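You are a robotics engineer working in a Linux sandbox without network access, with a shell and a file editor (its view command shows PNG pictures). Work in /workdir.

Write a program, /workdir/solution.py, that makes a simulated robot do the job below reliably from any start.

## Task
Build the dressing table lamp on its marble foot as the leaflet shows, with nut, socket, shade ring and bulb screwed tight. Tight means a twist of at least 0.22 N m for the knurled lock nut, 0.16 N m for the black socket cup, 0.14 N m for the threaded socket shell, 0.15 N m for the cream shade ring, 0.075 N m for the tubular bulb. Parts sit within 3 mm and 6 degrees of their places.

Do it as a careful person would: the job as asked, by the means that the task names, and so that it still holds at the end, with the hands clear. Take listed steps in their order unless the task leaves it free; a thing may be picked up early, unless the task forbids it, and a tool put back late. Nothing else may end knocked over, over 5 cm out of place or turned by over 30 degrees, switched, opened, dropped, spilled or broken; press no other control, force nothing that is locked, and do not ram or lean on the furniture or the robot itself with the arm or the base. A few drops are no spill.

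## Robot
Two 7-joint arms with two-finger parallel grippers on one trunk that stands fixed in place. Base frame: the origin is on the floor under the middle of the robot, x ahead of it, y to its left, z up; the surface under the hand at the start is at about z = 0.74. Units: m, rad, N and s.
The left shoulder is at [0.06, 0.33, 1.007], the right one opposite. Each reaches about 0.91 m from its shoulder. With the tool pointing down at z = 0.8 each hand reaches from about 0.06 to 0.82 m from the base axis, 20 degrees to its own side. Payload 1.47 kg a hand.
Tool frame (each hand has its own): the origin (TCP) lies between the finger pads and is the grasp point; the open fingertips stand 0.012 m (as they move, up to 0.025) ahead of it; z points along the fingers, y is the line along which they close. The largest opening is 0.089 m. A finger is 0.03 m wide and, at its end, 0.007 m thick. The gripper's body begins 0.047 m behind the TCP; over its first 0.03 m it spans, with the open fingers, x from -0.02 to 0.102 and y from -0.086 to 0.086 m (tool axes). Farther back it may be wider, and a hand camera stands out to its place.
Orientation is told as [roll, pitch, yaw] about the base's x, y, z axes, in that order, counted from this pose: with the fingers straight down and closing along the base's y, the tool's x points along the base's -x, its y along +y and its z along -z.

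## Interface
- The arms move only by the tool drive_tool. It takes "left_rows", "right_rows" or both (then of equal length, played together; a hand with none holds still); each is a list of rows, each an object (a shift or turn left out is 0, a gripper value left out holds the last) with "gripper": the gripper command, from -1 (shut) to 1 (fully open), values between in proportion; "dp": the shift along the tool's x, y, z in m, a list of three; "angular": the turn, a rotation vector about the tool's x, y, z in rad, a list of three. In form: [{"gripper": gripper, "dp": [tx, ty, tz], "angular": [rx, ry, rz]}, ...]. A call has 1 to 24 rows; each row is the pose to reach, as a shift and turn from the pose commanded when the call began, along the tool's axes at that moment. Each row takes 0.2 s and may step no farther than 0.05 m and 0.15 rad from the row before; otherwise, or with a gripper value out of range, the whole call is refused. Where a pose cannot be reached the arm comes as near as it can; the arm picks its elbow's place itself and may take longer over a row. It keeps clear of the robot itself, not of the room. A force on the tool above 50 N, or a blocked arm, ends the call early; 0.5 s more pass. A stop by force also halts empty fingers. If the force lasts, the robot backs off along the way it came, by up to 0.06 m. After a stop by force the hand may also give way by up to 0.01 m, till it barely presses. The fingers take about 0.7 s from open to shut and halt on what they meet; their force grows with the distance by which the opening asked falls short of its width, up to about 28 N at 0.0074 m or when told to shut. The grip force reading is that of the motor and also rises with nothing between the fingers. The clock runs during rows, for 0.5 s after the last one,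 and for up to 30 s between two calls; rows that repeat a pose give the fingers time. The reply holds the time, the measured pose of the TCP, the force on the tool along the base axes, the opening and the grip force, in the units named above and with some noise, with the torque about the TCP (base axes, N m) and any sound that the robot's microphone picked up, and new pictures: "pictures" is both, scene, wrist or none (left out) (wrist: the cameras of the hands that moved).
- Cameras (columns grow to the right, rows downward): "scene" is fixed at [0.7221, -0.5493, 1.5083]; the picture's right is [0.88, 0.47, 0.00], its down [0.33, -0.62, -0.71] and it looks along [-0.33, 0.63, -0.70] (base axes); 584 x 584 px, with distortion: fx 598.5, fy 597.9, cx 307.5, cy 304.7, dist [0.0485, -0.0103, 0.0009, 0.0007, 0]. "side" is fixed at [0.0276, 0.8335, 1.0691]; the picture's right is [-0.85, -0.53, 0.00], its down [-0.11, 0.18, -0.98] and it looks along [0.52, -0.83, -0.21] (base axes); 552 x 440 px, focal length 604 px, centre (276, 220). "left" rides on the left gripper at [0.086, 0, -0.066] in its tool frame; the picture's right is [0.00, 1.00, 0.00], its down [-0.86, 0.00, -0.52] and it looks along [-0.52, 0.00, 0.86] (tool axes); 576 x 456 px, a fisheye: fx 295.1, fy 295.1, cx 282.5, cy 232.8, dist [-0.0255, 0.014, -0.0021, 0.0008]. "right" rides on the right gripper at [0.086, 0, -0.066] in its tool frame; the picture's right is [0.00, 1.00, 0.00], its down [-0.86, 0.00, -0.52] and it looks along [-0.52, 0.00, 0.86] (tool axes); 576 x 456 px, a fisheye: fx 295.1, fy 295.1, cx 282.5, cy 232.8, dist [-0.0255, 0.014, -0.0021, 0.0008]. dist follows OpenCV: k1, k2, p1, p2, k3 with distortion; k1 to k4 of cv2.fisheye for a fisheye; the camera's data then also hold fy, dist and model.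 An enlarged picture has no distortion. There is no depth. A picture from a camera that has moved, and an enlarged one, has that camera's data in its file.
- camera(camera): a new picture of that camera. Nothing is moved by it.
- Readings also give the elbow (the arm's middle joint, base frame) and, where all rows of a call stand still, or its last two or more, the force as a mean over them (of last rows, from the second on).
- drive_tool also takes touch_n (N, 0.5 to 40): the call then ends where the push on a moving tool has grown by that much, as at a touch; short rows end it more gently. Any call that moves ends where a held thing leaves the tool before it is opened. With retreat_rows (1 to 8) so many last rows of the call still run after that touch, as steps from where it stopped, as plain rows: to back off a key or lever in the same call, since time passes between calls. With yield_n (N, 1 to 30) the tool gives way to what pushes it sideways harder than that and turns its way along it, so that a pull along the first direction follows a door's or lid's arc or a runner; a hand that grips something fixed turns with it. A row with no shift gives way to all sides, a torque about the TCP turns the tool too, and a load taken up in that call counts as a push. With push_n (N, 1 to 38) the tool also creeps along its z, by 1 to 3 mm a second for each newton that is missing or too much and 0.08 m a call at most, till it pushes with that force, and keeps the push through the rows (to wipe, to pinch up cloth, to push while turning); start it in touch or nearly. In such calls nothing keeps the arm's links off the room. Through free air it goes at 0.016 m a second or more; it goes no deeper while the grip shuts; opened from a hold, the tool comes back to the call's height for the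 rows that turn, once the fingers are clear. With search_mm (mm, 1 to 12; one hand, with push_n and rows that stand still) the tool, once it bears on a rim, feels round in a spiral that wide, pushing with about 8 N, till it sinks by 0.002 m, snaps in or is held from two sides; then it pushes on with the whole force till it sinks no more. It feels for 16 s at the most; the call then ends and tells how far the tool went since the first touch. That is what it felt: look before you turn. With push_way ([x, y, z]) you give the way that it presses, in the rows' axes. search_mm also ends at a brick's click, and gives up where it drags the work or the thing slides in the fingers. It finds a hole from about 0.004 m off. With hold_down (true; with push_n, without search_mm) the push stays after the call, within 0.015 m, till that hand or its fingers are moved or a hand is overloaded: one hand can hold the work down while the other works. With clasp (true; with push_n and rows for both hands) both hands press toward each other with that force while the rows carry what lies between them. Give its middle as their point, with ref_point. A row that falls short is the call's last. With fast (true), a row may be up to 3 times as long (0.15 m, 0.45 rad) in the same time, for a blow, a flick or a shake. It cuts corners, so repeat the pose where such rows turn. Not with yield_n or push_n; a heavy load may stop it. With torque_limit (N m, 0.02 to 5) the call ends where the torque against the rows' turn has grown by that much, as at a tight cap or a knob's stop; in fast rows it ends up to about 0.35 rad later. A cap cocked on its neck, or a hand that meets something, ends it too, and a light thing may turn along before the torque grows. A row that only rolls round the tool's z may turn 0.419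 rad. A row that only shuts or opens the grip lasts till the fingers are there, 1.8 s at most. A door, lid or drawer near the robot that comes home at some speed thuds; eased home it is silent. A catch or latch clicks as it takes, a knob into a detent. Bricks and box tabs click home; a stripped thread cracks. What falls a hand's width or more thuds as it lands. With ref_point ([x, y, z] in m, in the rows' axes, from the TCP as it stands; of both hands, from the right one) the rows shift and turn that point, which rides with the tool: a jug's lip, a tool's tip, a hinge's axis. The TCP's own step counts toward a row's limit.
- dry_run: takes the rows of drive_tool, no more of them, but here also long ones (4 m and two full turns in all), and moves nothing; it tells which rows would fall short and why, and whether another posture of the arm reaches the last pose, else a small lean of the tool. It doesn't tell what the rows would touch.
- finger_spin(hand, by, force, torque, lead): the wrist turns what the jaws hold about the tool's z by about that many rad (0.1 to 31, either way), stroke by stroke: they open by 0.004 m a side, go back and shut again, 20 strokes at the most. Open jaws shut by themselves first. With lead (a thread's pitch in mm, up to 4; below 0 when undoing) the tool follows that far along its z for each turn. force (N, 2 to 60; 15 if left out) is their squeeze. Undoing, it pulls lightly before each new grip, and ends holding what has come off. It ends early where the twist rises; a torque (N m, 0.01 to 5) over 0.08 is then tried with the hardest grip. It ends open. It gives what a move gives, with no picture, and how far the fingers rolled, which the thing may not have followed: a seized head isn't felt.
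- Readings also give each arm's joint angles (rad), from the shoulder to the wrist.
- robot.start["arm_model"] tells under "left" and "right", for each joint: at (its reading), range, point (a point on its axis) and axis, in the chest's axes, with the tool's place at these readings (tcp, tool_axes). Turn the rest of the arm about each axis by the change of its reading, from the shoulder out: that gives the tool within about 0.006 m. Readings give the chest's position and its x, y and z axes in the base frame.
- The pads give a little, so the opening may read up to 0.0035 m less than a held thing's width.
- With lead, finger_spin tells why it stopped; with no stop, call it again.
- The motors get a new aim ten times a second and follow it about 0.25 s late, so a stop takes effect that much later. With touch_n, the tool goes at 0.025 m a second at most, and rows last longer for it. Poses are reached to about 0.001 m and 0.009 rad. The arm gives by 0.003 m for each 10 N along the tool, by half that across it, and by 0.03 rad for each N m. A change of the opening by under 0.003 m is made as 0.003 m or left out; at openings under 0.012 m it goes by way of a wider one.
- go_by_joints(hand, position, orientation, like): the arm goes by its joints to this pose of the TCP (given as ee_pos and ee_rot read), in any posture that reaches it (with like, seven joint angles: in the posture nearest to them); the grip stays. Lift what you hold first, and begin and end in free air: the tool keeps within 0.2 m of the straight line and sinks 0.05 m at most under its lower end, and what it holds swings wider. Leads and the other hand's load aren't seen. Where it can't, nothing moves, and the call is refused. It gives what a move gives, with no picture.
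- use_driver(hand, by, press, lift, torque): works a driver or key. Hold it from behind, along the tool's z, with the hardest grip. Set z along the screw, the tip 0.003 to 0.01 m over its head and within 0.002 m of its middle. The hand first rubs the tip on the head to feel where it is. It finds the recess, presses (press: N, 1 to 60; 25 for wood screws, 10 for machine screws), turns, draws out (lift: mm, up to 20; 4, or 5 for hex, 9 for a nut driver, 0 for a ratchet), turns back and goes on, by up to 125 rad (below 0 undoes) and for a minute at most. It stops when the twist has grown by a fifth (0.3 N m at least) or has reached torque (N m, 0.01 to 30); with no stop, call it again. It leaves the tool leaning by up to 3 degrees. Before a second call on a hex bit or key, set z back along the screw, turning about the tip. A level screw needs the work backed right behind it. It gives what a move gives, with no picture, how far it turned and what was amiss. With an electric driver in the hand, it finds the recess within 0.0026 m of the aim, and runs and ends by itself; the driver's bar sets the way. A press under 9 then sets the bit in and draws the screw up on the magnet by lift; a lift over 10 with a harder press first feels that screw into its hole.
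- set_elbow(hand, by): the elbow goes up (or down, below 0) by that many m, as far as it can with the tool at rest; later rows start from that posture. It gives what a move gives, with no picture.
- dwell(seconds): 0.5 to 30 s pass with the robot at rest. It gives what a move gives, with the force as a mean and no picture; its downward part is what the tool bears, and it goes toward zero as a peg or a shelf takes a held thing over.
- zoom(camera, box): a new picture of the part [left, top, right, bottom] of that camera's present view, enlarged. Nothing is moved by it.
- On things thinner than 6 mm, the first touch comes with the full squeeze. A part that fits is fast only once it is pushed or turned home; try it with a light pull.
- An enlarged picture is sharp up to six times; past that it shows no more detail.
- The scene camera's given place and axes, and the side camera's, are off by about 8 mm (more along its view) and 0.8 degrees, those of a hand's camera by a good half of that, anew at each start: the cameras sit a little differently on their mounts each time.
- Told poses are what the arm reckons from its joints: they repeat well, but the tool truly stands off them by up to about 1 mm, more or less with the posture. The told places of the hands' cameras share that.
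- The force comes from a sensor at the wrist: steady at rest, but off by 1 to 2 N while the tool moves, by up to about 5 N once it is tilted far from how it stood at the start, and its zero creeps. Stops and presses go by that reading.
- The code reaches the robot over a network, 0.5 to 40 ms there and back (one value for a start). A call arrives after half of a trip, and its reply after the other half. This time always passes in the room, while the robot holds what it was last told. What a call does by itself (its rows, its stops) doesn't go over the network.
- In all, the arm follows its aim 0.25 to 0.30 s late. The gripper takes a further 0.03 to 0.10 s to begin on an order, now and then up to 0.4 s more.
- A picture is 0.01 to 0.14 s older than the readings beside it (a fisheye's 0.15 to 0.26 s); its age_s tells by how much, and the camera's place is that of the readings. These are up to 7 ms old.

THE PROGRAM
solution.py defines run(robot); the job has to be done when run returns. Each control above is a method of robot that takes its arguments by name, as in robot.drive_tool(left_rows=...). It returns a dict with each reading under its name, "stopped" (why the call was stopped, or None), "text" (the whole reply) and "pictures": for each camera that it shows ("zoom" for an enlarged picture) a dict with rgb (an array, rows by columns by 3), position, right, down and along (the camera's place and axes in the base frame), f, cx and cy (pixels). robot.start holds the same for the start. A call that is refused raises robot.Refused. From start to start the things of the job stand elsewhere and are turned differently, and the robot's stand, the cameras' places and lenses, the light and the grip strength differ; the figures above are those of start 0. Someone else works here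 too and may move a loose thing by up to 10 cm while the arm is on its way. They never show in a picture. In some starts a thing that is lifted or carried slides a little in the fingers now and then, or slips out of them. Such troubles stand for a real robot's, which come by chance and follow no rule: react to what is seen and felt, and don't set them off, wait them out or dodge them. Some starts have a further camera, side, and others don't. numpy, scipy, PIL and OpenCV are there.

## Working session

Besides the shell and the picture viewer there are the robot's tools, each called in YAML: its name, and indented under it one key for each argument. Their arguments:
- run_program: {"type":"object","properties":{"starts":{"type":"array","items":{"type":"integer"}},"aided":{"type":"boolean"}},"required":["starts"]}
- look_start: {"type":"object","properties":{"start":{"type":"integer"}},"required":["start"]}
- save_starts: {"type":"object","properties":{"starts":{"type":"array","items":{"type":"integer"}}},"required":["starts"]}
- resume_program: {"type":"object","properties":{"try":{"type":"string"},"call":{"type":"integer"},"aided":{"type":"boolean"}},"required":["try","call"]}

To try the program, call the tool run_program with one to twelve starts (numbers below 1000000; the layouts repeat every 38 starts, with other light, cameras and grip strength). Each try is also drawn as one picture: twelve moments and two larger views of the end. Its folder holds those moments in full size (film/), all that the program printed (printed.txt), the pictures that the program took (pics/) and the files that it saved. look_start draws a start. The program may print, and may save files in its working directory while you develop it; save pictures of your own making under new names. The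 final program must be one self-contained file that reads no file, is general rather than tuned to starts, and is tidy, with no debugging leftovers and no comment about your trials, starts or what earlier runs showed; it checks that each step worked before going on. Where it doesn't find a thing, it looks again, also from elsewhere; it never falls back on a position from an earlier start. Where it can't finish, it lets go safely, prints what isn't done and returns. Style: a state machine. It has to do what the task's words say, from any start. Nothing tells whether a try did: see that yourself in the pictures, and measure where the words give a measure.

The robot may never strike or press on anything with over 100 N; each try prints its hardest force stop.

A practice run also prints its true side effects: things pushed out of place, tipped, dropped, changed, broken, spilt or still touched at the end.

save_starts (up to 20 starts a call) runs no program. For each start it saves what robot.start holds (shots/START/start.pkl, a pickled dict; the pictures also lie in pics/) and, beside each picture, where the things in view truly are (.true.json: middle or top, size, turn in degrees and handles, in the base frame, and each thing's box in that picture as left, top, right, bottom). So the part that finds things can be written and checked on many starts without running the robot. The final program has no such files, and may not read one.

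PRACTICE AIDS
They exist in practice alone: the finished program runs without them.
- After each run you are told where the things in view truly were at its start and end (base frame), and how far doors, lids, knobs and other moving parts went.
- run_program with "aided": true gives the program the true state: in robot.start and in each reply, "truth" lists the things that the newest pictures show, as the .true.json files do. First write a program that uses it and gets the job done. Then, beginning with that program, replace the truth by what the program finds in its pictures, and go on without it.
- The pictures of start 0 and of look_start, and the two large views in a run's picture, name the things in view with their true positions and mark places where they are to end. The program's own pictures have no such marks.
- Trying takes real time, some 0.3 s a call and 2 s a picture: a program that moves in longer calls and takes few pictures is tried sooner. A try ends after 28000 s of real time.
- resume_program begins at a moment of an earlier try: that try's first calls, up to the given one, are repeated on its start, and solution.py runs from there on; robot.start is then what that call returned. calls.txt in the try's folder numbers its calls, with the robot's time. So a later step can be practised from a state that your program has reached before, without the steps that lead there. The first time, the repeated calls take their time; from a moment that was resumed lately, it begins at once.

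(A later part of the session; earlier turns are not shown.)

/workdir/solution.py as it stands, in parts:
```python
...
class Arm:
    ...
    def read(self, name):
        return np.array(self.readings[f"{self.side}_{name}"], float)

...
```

```bash
cd /workdir; ls; ls src dev; wc -l src/*.py
```

```text
data
dev
pics
runs
shots
solution.py
src
start0
dev:
S.py
__pycache__
build.py
cam.py
collect1.py
collect2.py
collect3.py
devlog.py
ed.py
fake.py
lg.sh
m1.png
mont.py
mot.py
probe1.py
probe2.py
rec.py
replay.py
stats.py
sv.py
t1.py
t10.py
t11.py
t12.py
t13.py
t14.py
t15.py
t16.py
t17.py
t18.py
t19.py
t2.py
t20.py
t21.py
t22.py
t23.py
t24.py
t25.py
t26.py
t27.py
t3.py
t30.py
t31.py
t32.py
t33.py
t34.py
t35.py
t36.py
t4.py
t5.py
t6.py
t7.py
t8.py
t9.py
tr.sh
trace.py
twist.py

src:
a_base.py
b_parts.py
c_sight.py
c_tell.py
d_arm.py
e_bench.py
f_plans.py
g_look.py
h_job.py
  152 src/a_base.py
  371 src/b_parts.py
   99 src/c_sight.py
  154 src/c_tell.py
  306 src/d_arm.py
  185 src/e_bench.py
  278 src/f_plans.py
   94 src/g_look.py
  437 src/h_job.py
 2076 total
```

```bash
cd /workdir; cat dev/build.py; cat dev/trace.py; python3 dev/build.py dev/trace.py; python3 -c "import ast;ast.parse(open('solution.py').read())"; wc -l solution.py
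```

```text
import sys,glob
fs=sorted(glob.glob('/workdir/src/*.py'))
extra=sys.argv[1:]
open('/workdir/solution.py','w').write(''.join(open(f).read() for f in fs+extra))


# ---- dev only
import sys,os,pickle,time,traceback
sys.path.insert(0,'/workdir/dev')
from devlog import Logged,log,conv
_ctx={'n':0}
def _d(t): return 'None' if t is None else '%s p=%s ax=%s m=%.2f'%(t.shape.name.split()[-1],np.round(t.p*1000,1).tolist(),np.round(t.R[:,2],3).tolist(),t.match)+(' spin=%.1f'%np.degrees(np.arctan2(t.R[1,0],t.R[0,0])) if t.shape.square is not None else '')
def _tr(t):
    T=[x for x in (_ctx['robot'].truth or []) if t is not None and x['name'].split()[-1]==t.shape.name.split()[-1]]
    if not T: return ''
    x=min(T,key=lambda x:np.linalg.norm(t.p-x['centre'])); return 'ERR %s tilt %.0f/%s yaw %s'%(np.round((t.p-x['centre'])*1000,1).tolist(),np.degrees(t.tilt),x['tilt'],x['yaw'])
def _pk(t): return t and (t.shape.name,t.p,t.R,t.match)
def _cv(v): return dict(conv(v),hand=(v.blockers[0].p,v.blockers[0].R,v.blockers[0].gap),cast=v.cast,n=_ctx['robot'].n)
def _save(kind,**k):
    pickle.dump(dict(k,kind=kind,view=_ctx['last'],err=_ctx['arm'].mount_error.copy(),truth=_ctx['robot'].truth),open('v%03d_%s.pkl'%(_ctx['robot'].n,kind),'wb'))
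_view=Arm.view
def _view2(self,pic):
    v=_view(self,pic); c=_cv(v); c['rgb']=None; _ctx['last']=c; _ctx['arm']=self
    cv2.imwrite('v%03d.png'%_ctx['robot'].n,v.rgb[...,::-1]); return v
Arm.view=_view2
_examine,_measure_load,_measure_lamp,_plan_grasp,_calibrate,_identify=examine,measure_load,measure_lamp,plan_grasp,fit_mount,Bench.identify
def examine(arm,thing,bench):
    r=_examine(arm,thing,bench); log('examine',_d(thing),'->',_d(r),_tr(r or thing)); _save('examine',thing=_pk(thing),got=_pk(r),others=[_pk(t) for t in bench.things+bench.lamp if t is not thing],mat=cv2.minAreaRect(cv2.findNonZero(bench.mat.astype(np.uint8)))); return r
def measure_load(arm,*a):
    was=arm.load
    try: r=_measure_load(arm,*a)
    except Trouble: _save('load',thing=_pk(was),got=None); raise
    log('load',_d(was),'->',_d(r),_tr(r.carried(arm.pose))); _save('load',thing=_pk(was),got=_pk(r)); return r
def measure_lamp(arm,thing,lamp,*a,**k):
    r=_measure_lamp(arm,thing,lamp,*a,**k); log('lamp',_d(thing),'->',_d(r),_tr(r)); _save('lamp',thing=_pk(thing),got=_pk(r),others=[_pk(t) for t in lamp],load=_pk(arm.load)); return r
def plan_grasp(*a):
    g=_plan_grasp(*a); g and log('grasp',g.arm.side,g.pose.p,g.pose.attitude,'firm %.1f open %.0f'%(1000*firmness(g.load),1000*g.opening),*(['down',g.set_down.p,g.set_down.attitude] if g.set_down else [])); return g
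def fit_mount(arm,foot,views):
    r=_calibrate(arm,foot,views); log('cal',len(views),_d(r),arm.mount_error,_tr(r)); return r
def _identify2(self,plan,zoom,expected,*a):
    _save('plan',things=[_pk(t) for t in self.things],lamp=[_pk(t) for t in self.lamp]); T0=_ctx['robot'].truth; old=list(self.things); _identify(self,plan,zoom,expected,*a); _ctx['robot'].truth=T0
    for t in self.things:
        if t not in old: log('found',_d(t),_tr(t))
    log('missing',[m.name for m in self.missing(expected)])
Bench.identify=_identify2
def _wrap(name):
    f=getattr(Job,name)
    def g(self):
        log('=====',name.upper(),self.to_do[0].shape.name if self.to_do else '','troubles',self.troubles)
        try: return f(self)
        except Trouble as e: raise
    setattr(Job,name,g)
for _s in State:
    if _s is not State.END: _wrap(_s.name.lower())
_note=Job.note
def _note2(self,t): log('!!!!! TROUBLE',t,*([traceback.format_exc()] if not isinstance(t,(str,Trouble)) else [])); _note(self,t)
Job.note=_note2
_run=run
def run(robot):
    _ctx['robot']=robot=Logged(robot)
    try: _run(robot)
    except Exception: log('!!!!! CRASH',traceback.format_exc()); raise
    log('END')
2135 solution.py
```

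run_program:
  starts: [9,11,12,25,27,28,29,30,31,32,34,35]
  aided: true

```text
start 9: the program ran to its end; ended at 1120 s after 454 calls; force stops 0; side effects: none; picture: runs/022_start9/film.png
truly, at the start (base frame, m): brass plinth middle [0.393, 0.255, 0.755], turned -90.0 degrees; teal ceramic ball middle [0.608, 0.138, 0.767], turned -13.0 degrees; brass spacer middle [0.361, 0.167, 0.754], turned -169.0 degrees; walnut drum middle [0.584, 0.236, 0.758], turned -60.0 degrees; brass spacer middle [0.358, 0.113, 0.754], turned 22.0 degrees; pink ceramic bead middle [0.455, 0.205, 0.76], turned 12.0 degrees; porcelain core middle [0.419, -0.114, 0.769], turned -81.0 degrees; brass gallery dish middle [0.397, -0.196, 0.754], turned 83.0 degrees; amber glass chimney middle [0.354, -0.055, 0.791], turned 159.0 degrees; brass crown middle [0.63, 0.034, 0.763], turned -157.0 degrees; knurled lock nut middle [0.518, 0.125, 0.754], turned -119.0 degrees; black socket cup middle [0.327, 0.304, 0.752], turned 27.0 degrees; threaded socket shell middle [0.612, -0.264, 0.767], turned 55.0 degrees; cream shade ring middle [0.673, -0.146, 0.749], turned 175.0 degrees; tubular bulb middle [0.555, -0.259, 0.783], turned -80.0 degrees; marble lamp foot middle [0.493, 0.015, 0.825], turned -90.0 degrees
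truly, at the end (base frame, m): brass plinth middle [0.492, 0.015, 0.781], turned 59.0 degrees; teal ceramic ball middle [0.493, 0.014, 0.805], turned -13.0 degrees; brass spacer middle [0.492, 0.015, 0.856], turned -170.0 degrees; walnut drum middle [0.493, 0.015, 0.842], turned -61.0 degrees; brass spacer middle [0.492, 0.014, 0.828], turned 22.0 degrees; pink ceramic bead middle [0.492, 0.014, 0.872], turned 5.0 degrees; porcelain core middle [0.493, 0.015, 0.925], turned -68.0 degrees; brass gallery dish middle [0.494, 0.015, 0.928], turned 78.0 degrees; amber glass chimney middle [0.494, 0.014, 0.968], turned 159.0 degrees; brass crown middle [0.493, 0.014, 1.018], turned -82.0 degrees; knurled lock nut middle [0.493, 0.015, 0.888], turned -141.0 degrees; black socket cup middle [0.493, 0.015, 0.906], turned 27.0 degrees; threaded socket shell middle [0.493, 0.015, 0.931], turned 41.0 degrees; cream shade ring middle [0.493, 0.015, 0.935], turned 145.0 degrees; tubular bulb middle [0.493, 0.015, 0.964], turned -89.0 degrees
Trouble: stopped in row 5 (left hand): the held thing left the tool; the commanded pose is now the measured one.
Trouble: the brass plinth has slipped out of the fingers.
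Trouble: the porcelain core did not go down.
Trouble: there is no free way for the left arm.
The lamp is built.

start 11: the program ran to its end; ended at 1161 s after 452 calls; force stops 0; side effects: none; picture: runs/022_start11/film.png
truly, at the start (base frame, m): brass plinth middle [0.328, 0.174, 0.755], turned 75.0 degrees; teal ceramic ball middle [0.556, 0.18, 0.763], turned -38.0 degrees; brass spacer middle [0.523, 0.015, 0.754], turned -149.0 degrees; walnut drum middle [0.437, 0.178, 0.758], turned 89.0 degrees; brass spacer middle [0.404, 0.121, 0.754], turned -113.0 degrees; pink ceramic bead middle [0.398, 0.056, 0.76], turned 147.0 degrees; porcelain core middle [0.516, -0.167, 0.769], turned 30.0 degrees; brass gallery dish middle [0.348, -0.311, 0.754], turned 34.0 degrees; amber glass chimney middle [0.483, -0.225, 0.791], turned -90.0 degrees; brass crown middle [0.55, -0.06, 0.761], turned 4.0 degrees; knurled lock nut middle [0.261, -0.074, 0.754], turned 31.0 degrees; black socket cup middle [0.225, -0.251, 0.752], turned -141.0 degrees; threaded socket shell middle [0.427, -0.28, 0.767], turned 83.0 degrees; cream shade ring middle [0.594, -0.292, 0.749], turned -157.0 degrees; tubular bulb middle [0.509, -0.392, 0.783], turned -161.0 degrees; marble lamp foot middle [0.393, -0.085, 0.825], turned -90.0 degrees
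truly, at the end (base frame, m): brass plinth middle [0.393, -0.085, 0.781], turned 105.0 degrees; teal ceramic ball middle [0.393, -0.085, 0.805], turned -119.0 degrees; brass spacer middle [0.393, -0.085, 0.828], turned -150.0 degrees; walnut drum middle [0.393, -0.085, 0.842], turned 89.0 degrees; brass spacer middle [0.393, -0.085, 0.856], turned -113.0 degrees; pink ceramic bead middle [0.393, -0.085, 0.872], turned 147.0 degrees; porcelain core middle [0.393, -0.085, 0.925], turned 33.0 degrees; brass gallery dish middle [0.394, -0.085, 0.928], turned 24.0 degrees; amber glass chimney middle [0.393, -0.086, 0.968], turned -90.0 degrees; brass crown middle [0.393, -0.085, 1.018], turned 68.0 degrees; knurled lock nut middle [0.393, -0.085, 0.888], turned 6.0 degrees; black socket cup middle [0.393, -0.085, 0.906], turned -142.0 degrees; threaded socket shell middle [0.393, -0.085, 0.931], turned 81.0 degrees; cream shade ring middle [0.393, -0.085, 0.935], turned 179.0 degrees; tubular bulb middle [0.393, -0.085, 0.964], turned -163.0 degrees; yellow t-shirt middle [0.55, -0.628, 0.775], its own corners (two of the hem, then the upper outer ends) [[0.524, -0.586, 0.741], [0.561, -0.625, 0.741], [0.523, -0.741, 0.741], [0.514, -0.658, 0.741]], the middle of its top edge [0.529, -0.66, 0.798], 16% lying open
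The lamp is built.

start 12: the program ran to its end; ended at 1242 s after 482 calls; force stops 0; side effects: none; picture: runs/022_start12/film.png
truly, at the start (base frame, m): brass plinth middle [0.293, 0.205, 0.755], turned -90.0 degrees; teal ceramic ball middle [0.436, 0.132, 0.767], turned 11.0 degrees; brass spacer middle [0.237, 0.148, 0.751], turned -72.0 degrees; walnut drum middle [0.42, 0.208, 0.758], turned -137.0 degrees; brass spacer middle [0.509, 0.001, 0.754], turned 29.0 degrees; pink ceramic bead middle [0.308, 0.086, 0.76], turned 126.0 degrees; porcelain core middle [0.38, -0.15, 0.769], turned 138.0 degrees; brass gallery dish middle [0.554, -0.251, 0.751], turned -17.0 degrees; amber glass chimney middle [0.535, -0.063, 0.791], turned 135.0 degrees; brass crown middle [0.55, 0.157, 0.761], turned -30.0 degrees; knurled lock nut middle [0.369, 0.108, 0.754], turned -94.0 degrees; black socket cup middle [0.224, -0.029, 0.752], turned 80.0 degrees; threaded socket shell middle [0.41, -0.294, 0.767], turned 18.0 degrees; cream shade ring middle [0.272, -0.353, 0.756], turned -7.0 degrees; tubular bulb middle [0.472, -0.247, 0.783], turned 105.0 degrees; marble lamp foot middle [0.393, -0.035, 0.825], turned -90.0 degrees
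truly, at the end (base frame, m): brass plinth middle [0.393, -0.036, 0.781], turned -90.0 degrees; teal ceramic ball middle [0.393, -0.036, 0.805], turned 11.0 degrees; brass spacer middle [0.393, -0.035, 0.856], turned 22.0 degrees; walnut drum middle [0.393, -0.036, 0.842], turned -137.0 degrees; brass spacer middle [0.393, -0.036, 0.828], turned 28.0 degrees; pink ceramic bead middle [0.393, -0.036, 0.872], turned 125.0 degrees; porcelain core middle [0.393, -0.035, 0.925], turned 165.0 degrees; brass gallery dish middle [0.394, -0.035, 0.928], turned 55.0 degrees; amber glass chimney middle [0.393, -0.035, 0.968], turned 137.0 degrees; brass crown middle [0.393, -0.035, 1.018], turned -6.0 degrees; knurled lock nut middle [0.393, -0.035, 0.888], turned -107.0 degrees; black socket cup middle [0.393, -0.035, 0.906], turned 80.0 degrees; threaded socket shell middle [0.393, -0.035, 0.931], turned 15.0 degrees; cream shade ring middle [0.393, -0.035, 0.935], turned -30.0 degrees; tubular bulb middle [0.393, -0.035, 0.964], turned 103.0 degrees; yellow t-shirt middle [0.55, -0.578, 0.775], its own corners (two of the hem, then the upper outer ends) [[0.524, -0.536, 0.741], [0.561, -0.575, 0.741], [0.523, -0.691, 0.741], [0.514, -0.608, 0.741]], the middle of its top edge [0.529, -0.61, 0.798], 16% lying open
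The lamp is built.

start 25: the program ran to its end; ended at 1197 s after 472 calls; force stops 0; side effects: none; picture: runs/022_start25/film.png
truly, at the start (base frame, m): brass plinth middle [0.395, 0.32, 0.755], turned 114.0 degrees; teal ceramic ball middle [0.703, 0.227, 0.764], turned 129.0 degrees; brass spacer middle [0.47, 0.238, 0.754], turned 99.0 degrees; walnut drum middle [0.587, 0.196, 0.758], turned 122.0 degrees; brass spacer middle [0.397, 0.21, 0.754], turned 19.0 degrees; pink ceramic bead middle [0.517, 0.187, 0.76], turned -70.0 degrees; porcelain core middle [0.405, 0.01, 0.769], turned -115.0 degrees; brass gallery dish middle [0.511, -0.158, 0.754], turned 14.0 degrees; amber glass chimney middle [0.398, -0.158, 0.791], turned 54.0 degrees; brass crown middle [0.666, 0.097, 0.763], turned 24.0 degrees; knurled lock nut middle [0.398, 0.105, 0.754], turned 1.0 degrees; black socket cup middle [0.656, -0.074, 0.761], turned -18.0 degrees; threaded socket shell middle [0.687, -0.224, 0.767], turned -128.0 degrees; cream shade ring middle [0.675, -0.158, 0.758], turned 133.0 degrees; tubular bulb middle [0.592, -0.26, 0.774], turned 137.0 degrees; marble lamp foot middle [0.543, 0.065, 0.825], turned -90.0 degrees
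truly, at the end (base frame, m): brass plinth middle [0.543, 0.065, 0.781], turned 144.0 degrees; teal ceramic ball middle [0.544, 0.065, 0.805], turned 86.0 degrees; brass spacer middle [0.544, 0.065, 0.828], turned 99.0 degrees; walnut drum middle [0.543, 0.065, 0.842], turned 122.0 degrees; brass spacer middle [0.544, 0.065, 0.856], turned 17.0 degrees; pink ceramic bead middle [0.544, 0.065, 0.872], turned 4.0 degrees; porcelain core middle [0.543, 0.065, 0.925], turned -114.0 degrees; brass gallery dish middle [0.544, 0.065, 0.928], turned 12.0 degrees; amber glass chimney middle [0.543, 0.064, 0.968], turned 54.0 degrees; brass crown middle [0.543, 0.064, 1.018], turned 98.0 degrees; knurled lock nut middle [0.543, 0.065, 0.888], turned -5.0 degrees; black socket cup middle [0.543, 0.065, 0.906], turned -19.0 degrees; threaded socket shell middle [0.543, 0.065, 0.931], turned -129.0 degrees; cream shade ring middle [0.543, 0.065, 0.935], turned 127.0 degrees; tubular bulb middle [0.543, 0.065, 0.964], turned 130.0 degrees
Trouble: the pink bead did not go down.
Trouble: there is no free way for the left arm.
The lamp is built.

start 27: the program ran to its end; ended at 1235 s after 491 calls; force stops 0; side effects: none; picture: runs/022_start27/film.png
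truly, at the start (base frame, m): brass plinth middle [0.699, -0.034, 0.753], turned 172.0 degrees; teal ceramic ball middle [0.561, 0.158, 0.767], turned -60.0 degrees; brass spacer middle [0.699, 0.161, 0.751], turned -92.0 degrees; walnut drum middle [0.473, 0.14, 0.758], turned -171.0 degrees; brass spacer middle [0.419, 0.034, 0.754], turned -17.0 degrees; pink ceramic bead middle [0.702, 0.066, 0.757], turned 32.0 degrees; porcelain core middle [0.495, -0.193, 0.769], turned 16.0 degrees; brass gallery dish middle [0.434, -0.381, 0.754], turned -64.0 degrees; amber glass chimney middle [0.676, -0.193, 0.791], turned -4.0 degrees; brass crown middle [0.551, 0.077, 0.763], turned 70.0 degrees; knurled lock nut middle [0.397, 0.092, 0.754], turned 35.0 degrees; black socket cup middle [0.4, -0.123, 0.761], turned 56.0 degrees; threaded socket shell middle [0.57, -0.33, 0.767], turned 77.0 degrees; cream shade ring middle [0.621, -0.406, 0.755], turned -136.0 degrees; tubular bulb middle [0.731, -0.268, 0.774], turned -118.0 degrees; marble lamp foot middle [0.543, -0.085, 0.825], turned -90.0 degrees
truly, at the end (base frame, m): brass plinth middle [0.544, -0.085, 0.781], turned -74.0 degrees; teal ceramic ball middle [0.543, -0.086, 0.805], turned -1.0 degrees; brass spacer middle [0.543, -0.085, 0.856], turned -51.0 degrees; walnut drum middle [0.543, -0.085, 0.842], turned -171.0 degrees; brass spacer middle [0.543, -0.085, 0.828], turned -17.0 degrees; pink ceramic bead middle [0.543, -0.085, 0.872], turned 74.0 degrees; porcelain core middle [0.543, -0.085, 0.925], turned -39.0 degrees; brass gallery dish middle [0.544, -0.084, 0.928], turned -71.0 degrees; amber glass chimney middle [0.545, -0.085, 0.968], turned -4.0 degrees; brass crown middle [0.545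, -0.085, 1.018], turned 70.0 degrees; knurled lock nut middle [0.543, -0.085, 0.888], turned 12.0 degrees; black socket cup middle [0.543, -0.085, 0.906], turned 56.0 degrees; threaded socket shell middle [0.543, -0.085, 0.931], turned 75.0 degrees; cream shade ring middle [0.543, -0.085, 0.935], turned 109.0 degrees; tubular bulb middle [0.543, -0.085, 0.964], turned -123.0 degrees
The lamp is built.

start 28: the program ran to its end; ended at 1213 s after 455 calls; force stops 0; side effects: dl chimney is still touched; picture: runs/022_start28/film.png
truly, at the start (base frame, m): brass plinth middle [0.343, 0.105, 0.755], turned -90.0 degrees; teal ceramic ball middle [0.566, 0.006, 0.767], turned -143.0 degrees; brass spacer middle [0.294, -0.136, 0.754], turned -83.0 degrees; walnut drum middle [0.496, 0.104, 0.758], turned -148.0 degrees; brass spacer middle [0.296, 0.051, 0.754], turned 111.0 degrees; pink ceramic bead middle [0.404, 0.029, 0.76], turned -156.0 degrees; porcelain core middle [0.573, -0.262, 0.769], turned -83.0 degrees; brass gallery dish middle [0.314, -0.341, 0.754], turned 145.0 degrees; amber glass chimney middle [0.653, -0.173, 0.764], turned 91.0 degrees; brass crown middle [0.602, -0.083, 0.76], turned 87.0 degrees; knurled lock nut middle [0.325, -0.029, 0.754], turned -148.0 degrees; black socket cup middle [0.275, -0.238, 0.752], turned 113.0 degrees; threaded socket shell middle [0.609, -0.344, 0.758], turned -133.0 degrees; cream shade ring middle [0.426, -0.355, 0.758], turned 32.0 degrees; tubular bulb middle [0.326, -0.44, 0.783], turned -27.0 degrees; marble lamp foot middle [0.443, -0.135, 0.825], turned -90.0 degrees
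truly, at the end (base frame, m): brass plinth middle [0.442, -0.136, 0.781], turned -30.0 degrees; teal ceramic ball middle [0.443, -0.136, 0.805], turned -143.0 degrees; brass spacer middle [0.443, -0.136, 0.828], turned -84.0 degrees; walnut drum middle [0.443, -0.136, 0.842], turned -148.0 degrees; brass spacer middle [0.443, -0.135, 0.856], turned 111.0 degrees; pink ceramic bead middle [0.443, -0.135, 0.872], turned -156.0 degrees; porcelain core middle [0.443, -0.135, 0.925], turned -67.0 degrees; brass gallery dish middle [0.444, -0.135, 0.928], turned 141.0 degrees; amber glass chimney middle [0.653, -0.177, 0.763], turned 90.0 degrees; brass crown middle [0.604, -0.083, 0.76], turned 86.0 degrees; knurled lock nut middle [0.443, -0.135, 0.888], turned -161.0 degrees; black socket cup middle [0.443, -0.135, 0.906], turned 118.0 degrees; threaded socket shell middle [0.443, -0.135, 0.931], turned -135.0 degrees; cream shade ring middle [0.443, -0.135, 0.935], turned 22.0 degrees; tubular bulb middle [0.443, -0.135, 0.964], turned -45.0 degrees; lamp leaflet middle [0.801, -0.197, 0.873], turned -88.0 degrees
Trouble: there is no free way for the right arm.
Trouble: there is no free way for the right arm.
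Trouble: there is no free way for the right arm.
Trouble: there is no free way for the right arm.
Trouble: there is no free way for the right arm.
Trouble: there is no free way for the right arm.
Trouble: there is no free way for the right arm.
Trouble: there is no free way for the right arm.
Trouble: there is no free way for the right arm.
Trouble: there is no free way for the right arm.
Trouble: there is no free way for the right arm.
Trouble: there is no free way for the right arm.
Trouble: there is no free way for the right arm.
Trouble: there is no free way for the right arm.
Trouble: there is no free way for the right arm.
Trouble: there is no free way for the right arm.
Trouble: there is no free way for the right arm.
Trouble: there is no free way for the right arm.
Trouble: there is no free way for the right arm.
Trouble: there is no free way for the right arm.
Trouble: there is no free way for the right arm.
Trouble: there is no free way for the right arm.
Trouble: there is no free way for the right arm.
Trouble: there is no free way for the right arm.
Trouble: there is no free way for the right arm.
Not done: glass chimney, brass crown

start 29: the program ran to its end; ended at 1108 s after 430 calls; force stops 0; side effects: none; picture: runs/022_start29/film.png
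truly, at the start (base frame, m): brass plinth middle [0.323, 0.276, 0.755], turned -19.0 degrees; teal ceramic ball middle [0.401, 0.328, 0.767], turned -100.0 degrees; brass spacer middle [0.314, 0.188, 0.754], turned -31.0 degrees; walnut drum middle [0.527, 0.259, 0.758], turned -6.0 degrees; brass spacer middle [0.533, 0.319, 0.754], turned -49.0 degrees; pink ceramic bead middle [0.513, 0.175, 0.76], turned -89.0 degrees; porcelain core middle [0.558, -0.075, 0.76], turned 30.0 degrees; brass gallery dish middle [0.31, -0.17, 0.754], turned -168.0 degrees; amber glass chimney middle [0.415, -0.061, 0.791], turned -1.0 degrees; brass crown middle [0.247, 0.1, 0.763], turned 140.0 degrees; knurled lock nut middle [0.451, 0.169, 0.754], turned 40.0 degrees; black socket cup middle [0.523, 0.0, 0.761], turned 32.0 degrees; threaded socket shell middle [0.383, -0.165, 0.767], turned -161.0 degrees; cream shade ring middle [0.266, -0.283, 0.749], turned 4.0 degrees; tubular bulb middle [0.26, -0.113, 0.783], turned -177.0 degrees; lamp leaflet middle [0.696, -0.034, 0.873], turned -92.0 degrees
truly, at the end (base frame, m): brass plinth middle [0.392, 0.065, 0.781], turned -19.0 degrees; teal ceramic ball middle [0.393, 0.064, 0.805], turned -100.0 degrees; brass spacer middle [0.394, 0.064, 0.856], turned -31.0 degrees; walnut drum middle [0.393, 0.064, 0.842], turned -6.0 degrees; brass spacer middle [0.393, 0.064, 0.828], turned -49.0 degrees; pink ceramic bead middle [0.393, 0.064, 0.872], turned -90.0 degrees; porcelain core middle [0.393, 0.065, 0.925], turned 31.0 degrees; brass gallery dish middle [0.393, 0.064, 0.928], turned -179.0 degrees; amber glass chimney middle [0.393, 0.064, 0.968], turned -1.0 degrees; brass crown middle [0.393, 0.064, 1.018], turned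 140.0 degrees; knurled lock nut middle [0.393, 0.065, 0.888], turned 31.0 degrees; black socket cup middle [0.393, 0.065, 0.906], turned 36.0 degrees; threaded socket shell middle [0.393, 0.065, 0.931], turned -162.0 degrees; cream shade ring middle [0.393, 0.065, 0.935], turned -11.0 degrees; tubular bulb middle [0.393, 0.065, 0.964], turned 173.0 degrees; yellow t-shirt middle [0.55, -0.478, 0.775], its own corners (two of the hem, then the upper outer ends) [[0.524, -0.436, 0.741], [0.561, -0.475, 0.741], [0.523, -0.591, 0.741], [0.514, -0.508, 0.741]], the middle of its top edge [0.529, -0.51, 0.798], 16% lying open
The lamp is built.

start 30: the program ran to its end; ended at 1205 s after 474 calls; force stops 0; side effects: none; picture: runs/022_start30/film.png
truly, at the start (base frame, m): brass plinth middle [0.42, 0.14, 0.755], turned -70.0 degrees; teal ceramic ball middle [0.63, 0.134, 0.767], turned 21.0 degrees; brass spacer middle [0.373, -0.066, 0.754], turned -149.0 degrees; walnut drum middle [0.648, 0.014, 0.757], turned -93.0 degrees; brass spacer middle [0.549, 0.169, 0.754], turned -58.0 degrees; pink ceramic bead middle [0.35, 0.163, 0.76], turned -104.0 degrees; porcelain core middle [0.616, -0.23, 0.769], turned 169.0 degrees; brass gallery dish middle [0.383, -0.405, 0.752], turned 172.0 degrees; amber glass chimney middle [0.64, -0.161, 0.791], turned -168.0 degrees; brass crown middle [0.608, -0.055, 0.763], turned -90.0 degrees; knurled lock nut middle [0.561, 0.081, 0.754], turned 119.0 degrees; black socket cup middle [0.396, -0.222, 0.761], turned 172.0 degrees; threaded socket shell middle [0.505, -0.263, 0.767], turned 73.0 degrees; cream shade ring middle [0.671, -0.263, 0.749], turned -28.0 degrees; tubular bulb middle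 [0.66, -0.362, 0.774], turned -79.0 degrees; marble lamp foot middle [0.493, -0.085, 0.825], turned -90.0 degrees
truly, at the end (base frame, m): brass plinth middle [0.493, -0.085, 0.781], turned -25.0 degrees; teal ceramic ball middle [0.492, -0.085, 0.805], turned 25.0 degrees; brass spacer middle [0.493, -0.085, 0.856], turned -149.0 degrees; walnut drum middle [0.493, -0.085, 0.842], turned 67.0 degrees; brass spacer middle [0.493, -0.085, 0.828], turned 29.0 degrees; pink ceramic bead middle [0.493, -0.084, 0.872], turned -105.0 degrees; porcelain core middle [0.493, -0.085, 0.925], turned 167.0 degrees; brass gallery dish middle [0.493, -0.085, 0.928], turned -72.0 degrees; amber glass chimney middle [0.493, -0.085, 0.968], turned -168.0 degrees; brass crown middle [0.493, -0.085, 1.018], turned -11.0 degrees; knurled lock nut middle [0.493, -0.085, 0.888], turned 102.0 degrees; black socket cup middle [0.493, -0.085, 0.906], turned 172.0 degrees; threaded socket shell middle [0.493, -0.085, 0.931], turned 73.0 degrees; cream shade ring middle [0.493, -0.085, 0.935], turned -41.0 degrees; tubular bulb middle [0.493, -0.085, 0.964], turned -83.0 degrees
Trouble: the brass spacer is not where it was.
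Trouble: there is no free way for the right arm.
The lamp is built.

start 31: the program ran to its end; ended at 1248 s after 491 calls; force stops 0; side effects: none; picture: runs/022_start31/film.png
truly, at the start (base frame, m): brass plinth middle [0.316, 0.255, 0.755], turned 89.0 degrees; teal ceramic ball middle [0.48, 0.207, 0.767], turned 180.0 degrees; brass spacer middle [0.264, 0.184, 0.754], turned -75.0 degrees; walnut drum middle [0.36, 0.13, 0.758], turned 5.0 degrees; brass spacer middle [0.261, 0.124, 0.754], turned 1.0 degrees; pink ceramic bead middle [0.394, 0.277, 0.76], turned -142.0 degrees; porcelain core middle [0.251, 0.009, 0.769], turned -60.0 degrees; brass gallery dish middle [0.344, -0.239, 0.754], turned -167.0 degrees; amber glass chimney middle [0.496, -0.128, 0.791], turned -159.0 degrees; brass crown middle [0.559, 0.161, 0.759], turned 52.0 degrees; knurled lock nut middle [0.412, 0.214, 0.754], turned 102.0 degrees; black socket cup middle [0.513, -0.005, 0.761], turned 163.0 degrees; threaded socket shell middle [0.266, -0.314, 0.762], turned -19.0 degrees; cream shade ring middle [0.537, -0.294, 0.756], turned 70.0 degrees; tubular bulb middle [0.348, -0.146, 0.783], turned 163.0 degrees; marble lamp foot middle [0.393, 0.015, 0.825], turned -90.0 degrees
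truly, at the end (base frame, m): brass plinth middle [0.393, 0.015, 0.781], turned 88.0 degrees; teal ceramic ball middle [0.393, 0.015, 0.805], turned -118.0 degrees; brass spacer middle [0.393, 0.015, 0.856], turned -75.0 degrees; walnut drum middle [0.393, 0.015, 0.842], turned 5.0 degrees; brass spacer middle [0.393, 0.015, 0.828], turned 0.0 degrees; pink ceramic bead middle [0.393, 0.015, 0.872], turned -142.0 degrees; porcelain core middle [0.393, 0.015, 0.925], turned -113.0 degrees; brass gallery dish middle [0.394, 0.015, 0.928], turned -173.0 degrees; amber glass chimney middle [0.393, 0.015, 0.968], turned -158.0 degrees; brass crown middle [0.393, 0.015, 1.018], turned 39.0 degrees; knurled lock nut middle [0.393, 0.015, 0.888], turned 84.0 degrees; black socket cup middle [0.393, 0.015, 0.906], turned 162.0 degrees; threaded socket shell middle [0.393, 0.015, 0.931], turned -64.0 degrees; cream shade ring middle [0.393, 0.015, 0.935], turned -176.0 degrees; tubular bulb middle [0.393, 0.015, 0.964], turned 157.0 degrees; yellow t-shirt middle [0.55, -0.528, 0.775], its own corners (two of the hem, then the upper outer ends) [[0.524, -0.486, 0.741], [0.561, -0.525, 0.741], [0.523, -0.641, 0.741], [0.514, -0.558, 0.741]], the middle of its top edge [0.529, -0.56, 0.798], 16% lying open
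Trouble: the teal ball is not where it was.
The lamp is built.

start 32: the program ran to its end; ended at 1838 s after 978 calls; force stops 0; side effects: none; picture: runs/022_start32/film.png
truly, at the start (base frame, m): brass plinth middle [0.356, 0.218, 0.755], turned -81.0 degrees; teal ceramic ball middle [0.522, 0.104, 0.767], turned -77.0 degrees; brass spacer middle [0.275, 0.054, 0.754], turned 179.0 degrees; walnut drum middle [0.49, 0.185, 0.758], turned -169.0 degrees; brass spacer middle [0.557, 0.191, 0.745], turned -105.0 degrees; pink ceramic bead middle [0.254, 0.175, 0.76], turned -89.0 degrees; porcelain core middle [0.224, 0.108, 0.76], turned 141.0 degrees; brass gallery dish middle [0.433, -0.195, 0.754], turned 135.0 degrees; amber glass chimney middle [0.54, -0.115, 0.791], turned 135.0 degrees; brass crown middle [0.551, -0.03, 0.761], turned -8.0 degrees; knurled lock nut middle [0.291, 0.099, 0.754], turned 147.0 degrees; black socket cup middle [0.323, -0.148, 0.761], turned 136.0 degrees; threaded socket shell middle [0.379, -0.272, 0.767], turned 135.0 degrees; cream shade ring middle [0.471, -0.361, 0.754], turned 7.0 degrees; tubular bulb middle [0.331, -0.207, 0.783], turned -141.0 degrees; marble lamp foot middle [0.393, -0.035, 0.825], turned -90.0 degrees
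truly, at the end (base frame, m): brass plinth middle [0.392, -0.035, 0.781], turned -81.0 degrees; teal ceramic ball middle [0.393, -0.035, 0.805], turned -78.0 degrees; brass spacer middle [0.393, -0.035, 0.856], turned 179.0 degrees; walnut drum middle [0.393, -0.035, 0.842], turned -169.0 degrees; brass spacer middle [0.392, -0.035, 0.828], turned -106.0 degrees; pink ceramic bead middle [0.392, -0.035, 0.872], turned -82.0 degrees; porcelain core middle [0.393, -0.035, 0.925], turned 131.0 degrees; brass gallery dish middle [0.393, -0.035, 0.928], turned 131.0 degrees; amber glass chimney middle [0.393, -0.035, 0.968], turned 135.0 degrees; brass crown middle [0.264, 0.256, 0.762], turned 87.0 degrees; knurled lock nut middle [0.393, -0.035, 0.888], turned 132.0 degrees; black socket cup middle [0.393, -0.035, 0.906], turned 136.0 degrees; threaded socket shell middle [0.393, -0.035, 0.931], turned 132.0 degrees; cream shade ring middle [0.393, -0.035, 0.935], turned 68.0 degrees; tubular bulb middle [0.393, -0.035, 0.964], turned -145.0 degrees; yellow t-shirt middle [0.55, -0.578, 0.775], its own corners (two of the hem, then the upper outer ends) [[0.524, -0.536, 0.741], [0.561, -0.575, 0.741], [0.523, -0.691, 0.741], [0.514, -0.608, 0.741]], the middle of its top edge [0.529, -0.61, 0.798], 16% lying open
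Trouble: the brass crown has slipped out of the fingers.
Trouble: there is no way to take the brass crown.
Trouble: there is no way to take the brass crown.
Trouble: there is no way to take the brass crown.
Trouble: the brass crown is hard to come by.
Trouble: there is no way to take the brass crown.
Trouble: there is no way to take the brass crown.
Trouble: the brass crown is not in sight.
Trouble: the brass crown is not in sight.
Trouble: the brass crown is not in sight.
Trouble: the brass crown is not in sight.
Trouble: the brass crown is not in sight.
Trouble: the brass crown is not in sight.
Not done: brass crown

start 34: the program ran to its end; ended at 1174 s after 469 calls; force stops 0; side effects: none; picture: runs/022_start34/film.png
truly, at the start (base frame, m): brass plinth middle [0.293, 0.305, 0.755], turned -90.0 degrees; teal ceramic ball middle [0.473, 0.215, 0.767], turned -90.0 degrees; brass spacer middle [0.267, 0.112, 0.754], turned -39.0 degrees; walnut drum middle [0.502, 0.31, 0.758], turned -158.0 degrees; brass spacer middle [0.547, 0.186, 0.752], turned -101.0 degrees; pink ceramic bead middle [0.314, 0.218, 0.76], turned 74.0 degrees; porcelain core middle [0.532, -0.065, 0.769], turned 101.0 degrees; brass gallery dish middle [0.302, -0.208, 0.754], turned -127.0 degrees; amber glass chimney middle [0.447, -0.068, 0.791], turned 67.0 degrees; brass crown middle [0.519, 0.126, 0.763], turned -64.0 degrees; knurled lock nut middle [0.378, 0.262, 0.754], turned -7.0 degrees; black socket cup middle [0.246, -0.016, 0.761], turned 23.0 degrees; threaded socket shell middle [0.325, -0.113, 0.767], turned -175.0 degrees; cream shade ring middle [0.444, -0.254, 0.756], turned -78.0 degrees; tubular bulb middle [0.493, -0.138, 0.783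], turned -67.0 degrees; marble lamp foot middle [0.393, 0.065, 0.825], turned -90.0 degrees
truly, at the end (base frame, m): brass plinth middle [0.393, 0.065, 0.781], turned -90.0 degrees; teal ceramic ball middle [0.393, 0.065, 0.805], turned -90.0 degrees; brass spacer middle [0.394, 0.065, 0.828], turned -39.0 degrees; walnut drum middle [0.394, 0.066, 0.842], turned 160.0 degrees; brass spacer middle [0.394, 0.065, 0.856], turned 62.0 degrees; pink ceramic bead middle [0.394, 0.065, 0.872], turned 74.0 degrees; porcelain core middle [0.393, 0.065, 0.925], turned 114.0 degrees; brass gallery dish middle [0.394, 0.065, 0.928], turned -130.0 degrees; amber glass chimney middle [0.393, 0.065, 0.968], turned 67.0 degrees; brass crown middle [0.394, 0.065, 1.018], turned -64.0 degrees; knurled lock nut middle [0.393, 0.065, 0.888], turned -31.0 degrees; black socket cup middle [0.393, 0.065, 0.906], turned 29.0 degrees; threaded socket shell middle [0.393, 0.065, 0.931], turned -178.0 degrees; cream shade ring middle [0.393, 0.065, 0.935], turned -17.0 degrees; tubular bulb middle [0.393, 0.065, 0.964], turned -65.0 degrees; yellow t-shirt middle [0.55, -0.478, 0.775], its own corners (two of the hem, then the upper outer ends) [[0.523, -0.436, 0.741], [0.56, -0.476, 0.741], [0.523, -0.591, 0.741], [0.514, -0.508, 0.741]], the middle of its top edge [0.529, -0.51, 0.798], 16% lying open
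Trouble: the walnut drum is not where it was.
The lamp is built.

start 35: the program ran to its end; ended at 1282 s after 510 calls; force stops 0; side effects: none; picture: runs/022_start35/film.png
truly, at the start (base frame, m): brass plinth middle [0.253, 0.255, 0.755], turned 105.0 degrees; teal ceramic ball middle [0.509, 0.248, 0.767], turned -27.0 degrees; brass spacer middle [0.405, 0.122, 0.754], turned 180.0 degrees; walnut drum middle [0.379, 0.188, 0.758], turned -32.0 degrees; brass spacer middle [0.315, 0.159, 0.754], turned 111.0 degrees; pink ceramic bead middle [0.552, 0.113, 0.756], turned -130.0 degrees; porcelain core middle [0.337, -0.124, 0.769], turned 85.0 degrees; brass gallery dish middle [0.391, -0.206, 0.754], turned -37.0 degrees; amber glass chimney middle [0.514, -0.13, 0.791], turned 3.0 degrees; brass crown middle [0.554, 0.013, 0.76], turned 116.0 degrees; knurled lock nut middle [0.262, 0.067, 0.754], turned 145.0 degrees; black socket cup middle [0.227, -0.13, 0.752], turned -29.0 degrees; threaded socket shell middle [0.293, -0.135, 0.767], turned -90.0 degrees; cream shade ring middle [0.508, -0.199, 0.758], turned 126.0 degrees; tubular bulb middle [0.428, -0.276, 0.783], turned 93.0 degrees; marble lamp foot middle [0.393, 0.015, 0.825], turned -90.0 degrees
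truly, at the end (base frame, m): brass plinth middle [0.393, 0.014, 0.781], turned 105.0 degrees; teal ceramic ball middle [0.393, 0.015, 0.805], turned -28.0 degrees; brass spacer middle [0.394, 0.015, 0.828], turned 180.0 degrees; walnut drum middle [0.394, 0.015, 0.842], turned -32.0 degrees; brass spacer middle [0.393, 0.015, 0.856], turned 111.0 degrees; pink ceramic bead middle [0.393, 0.014, 0.872], turned -65.0 degrees; porcelain core middle [0.393, 0.015, 0.925], turned 56.0 degrees; brass gallery dish middle [0.394, 0.015, 0.928], turned -47.0 degrees; amber glass chimney middle [0.394, 0.015, 0.968], turned 3.0 degrees; brass crown middle [0.394, 0.015, 1.018], turned 166.0 degrees; knurled lock nut middle [0.393, 0.015, 0.888], turned 114.0 degrees; black socket cup middle [0.393, 0.015, 0.906], turned -29.0 degrees; threaded socket shell middle [0.393, 0.015, 0.931], turned -88.0 degrees; cream shade ring middle [0.393, 0.015, 0.935], turned 112.0 degrees; tubular bulb middle [0.393, 0.015, 0.964], turned 90.0 degrees; yellow t-shirt middle [0.55, -0.528, 0.775], its own corners (two of the hem, then the upper outer ends) [[0.524, -0.486, 0.741], [0.561, -0.525, 0.741], [0.523, -0.641, 0.741], [0.514, -0.558, 0.741]], the middle of its top edge [0.529, -0.56, 0.798], 16% lying open
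Trouble: the pink bead has slid in the fingers.
The lamp is built.
```

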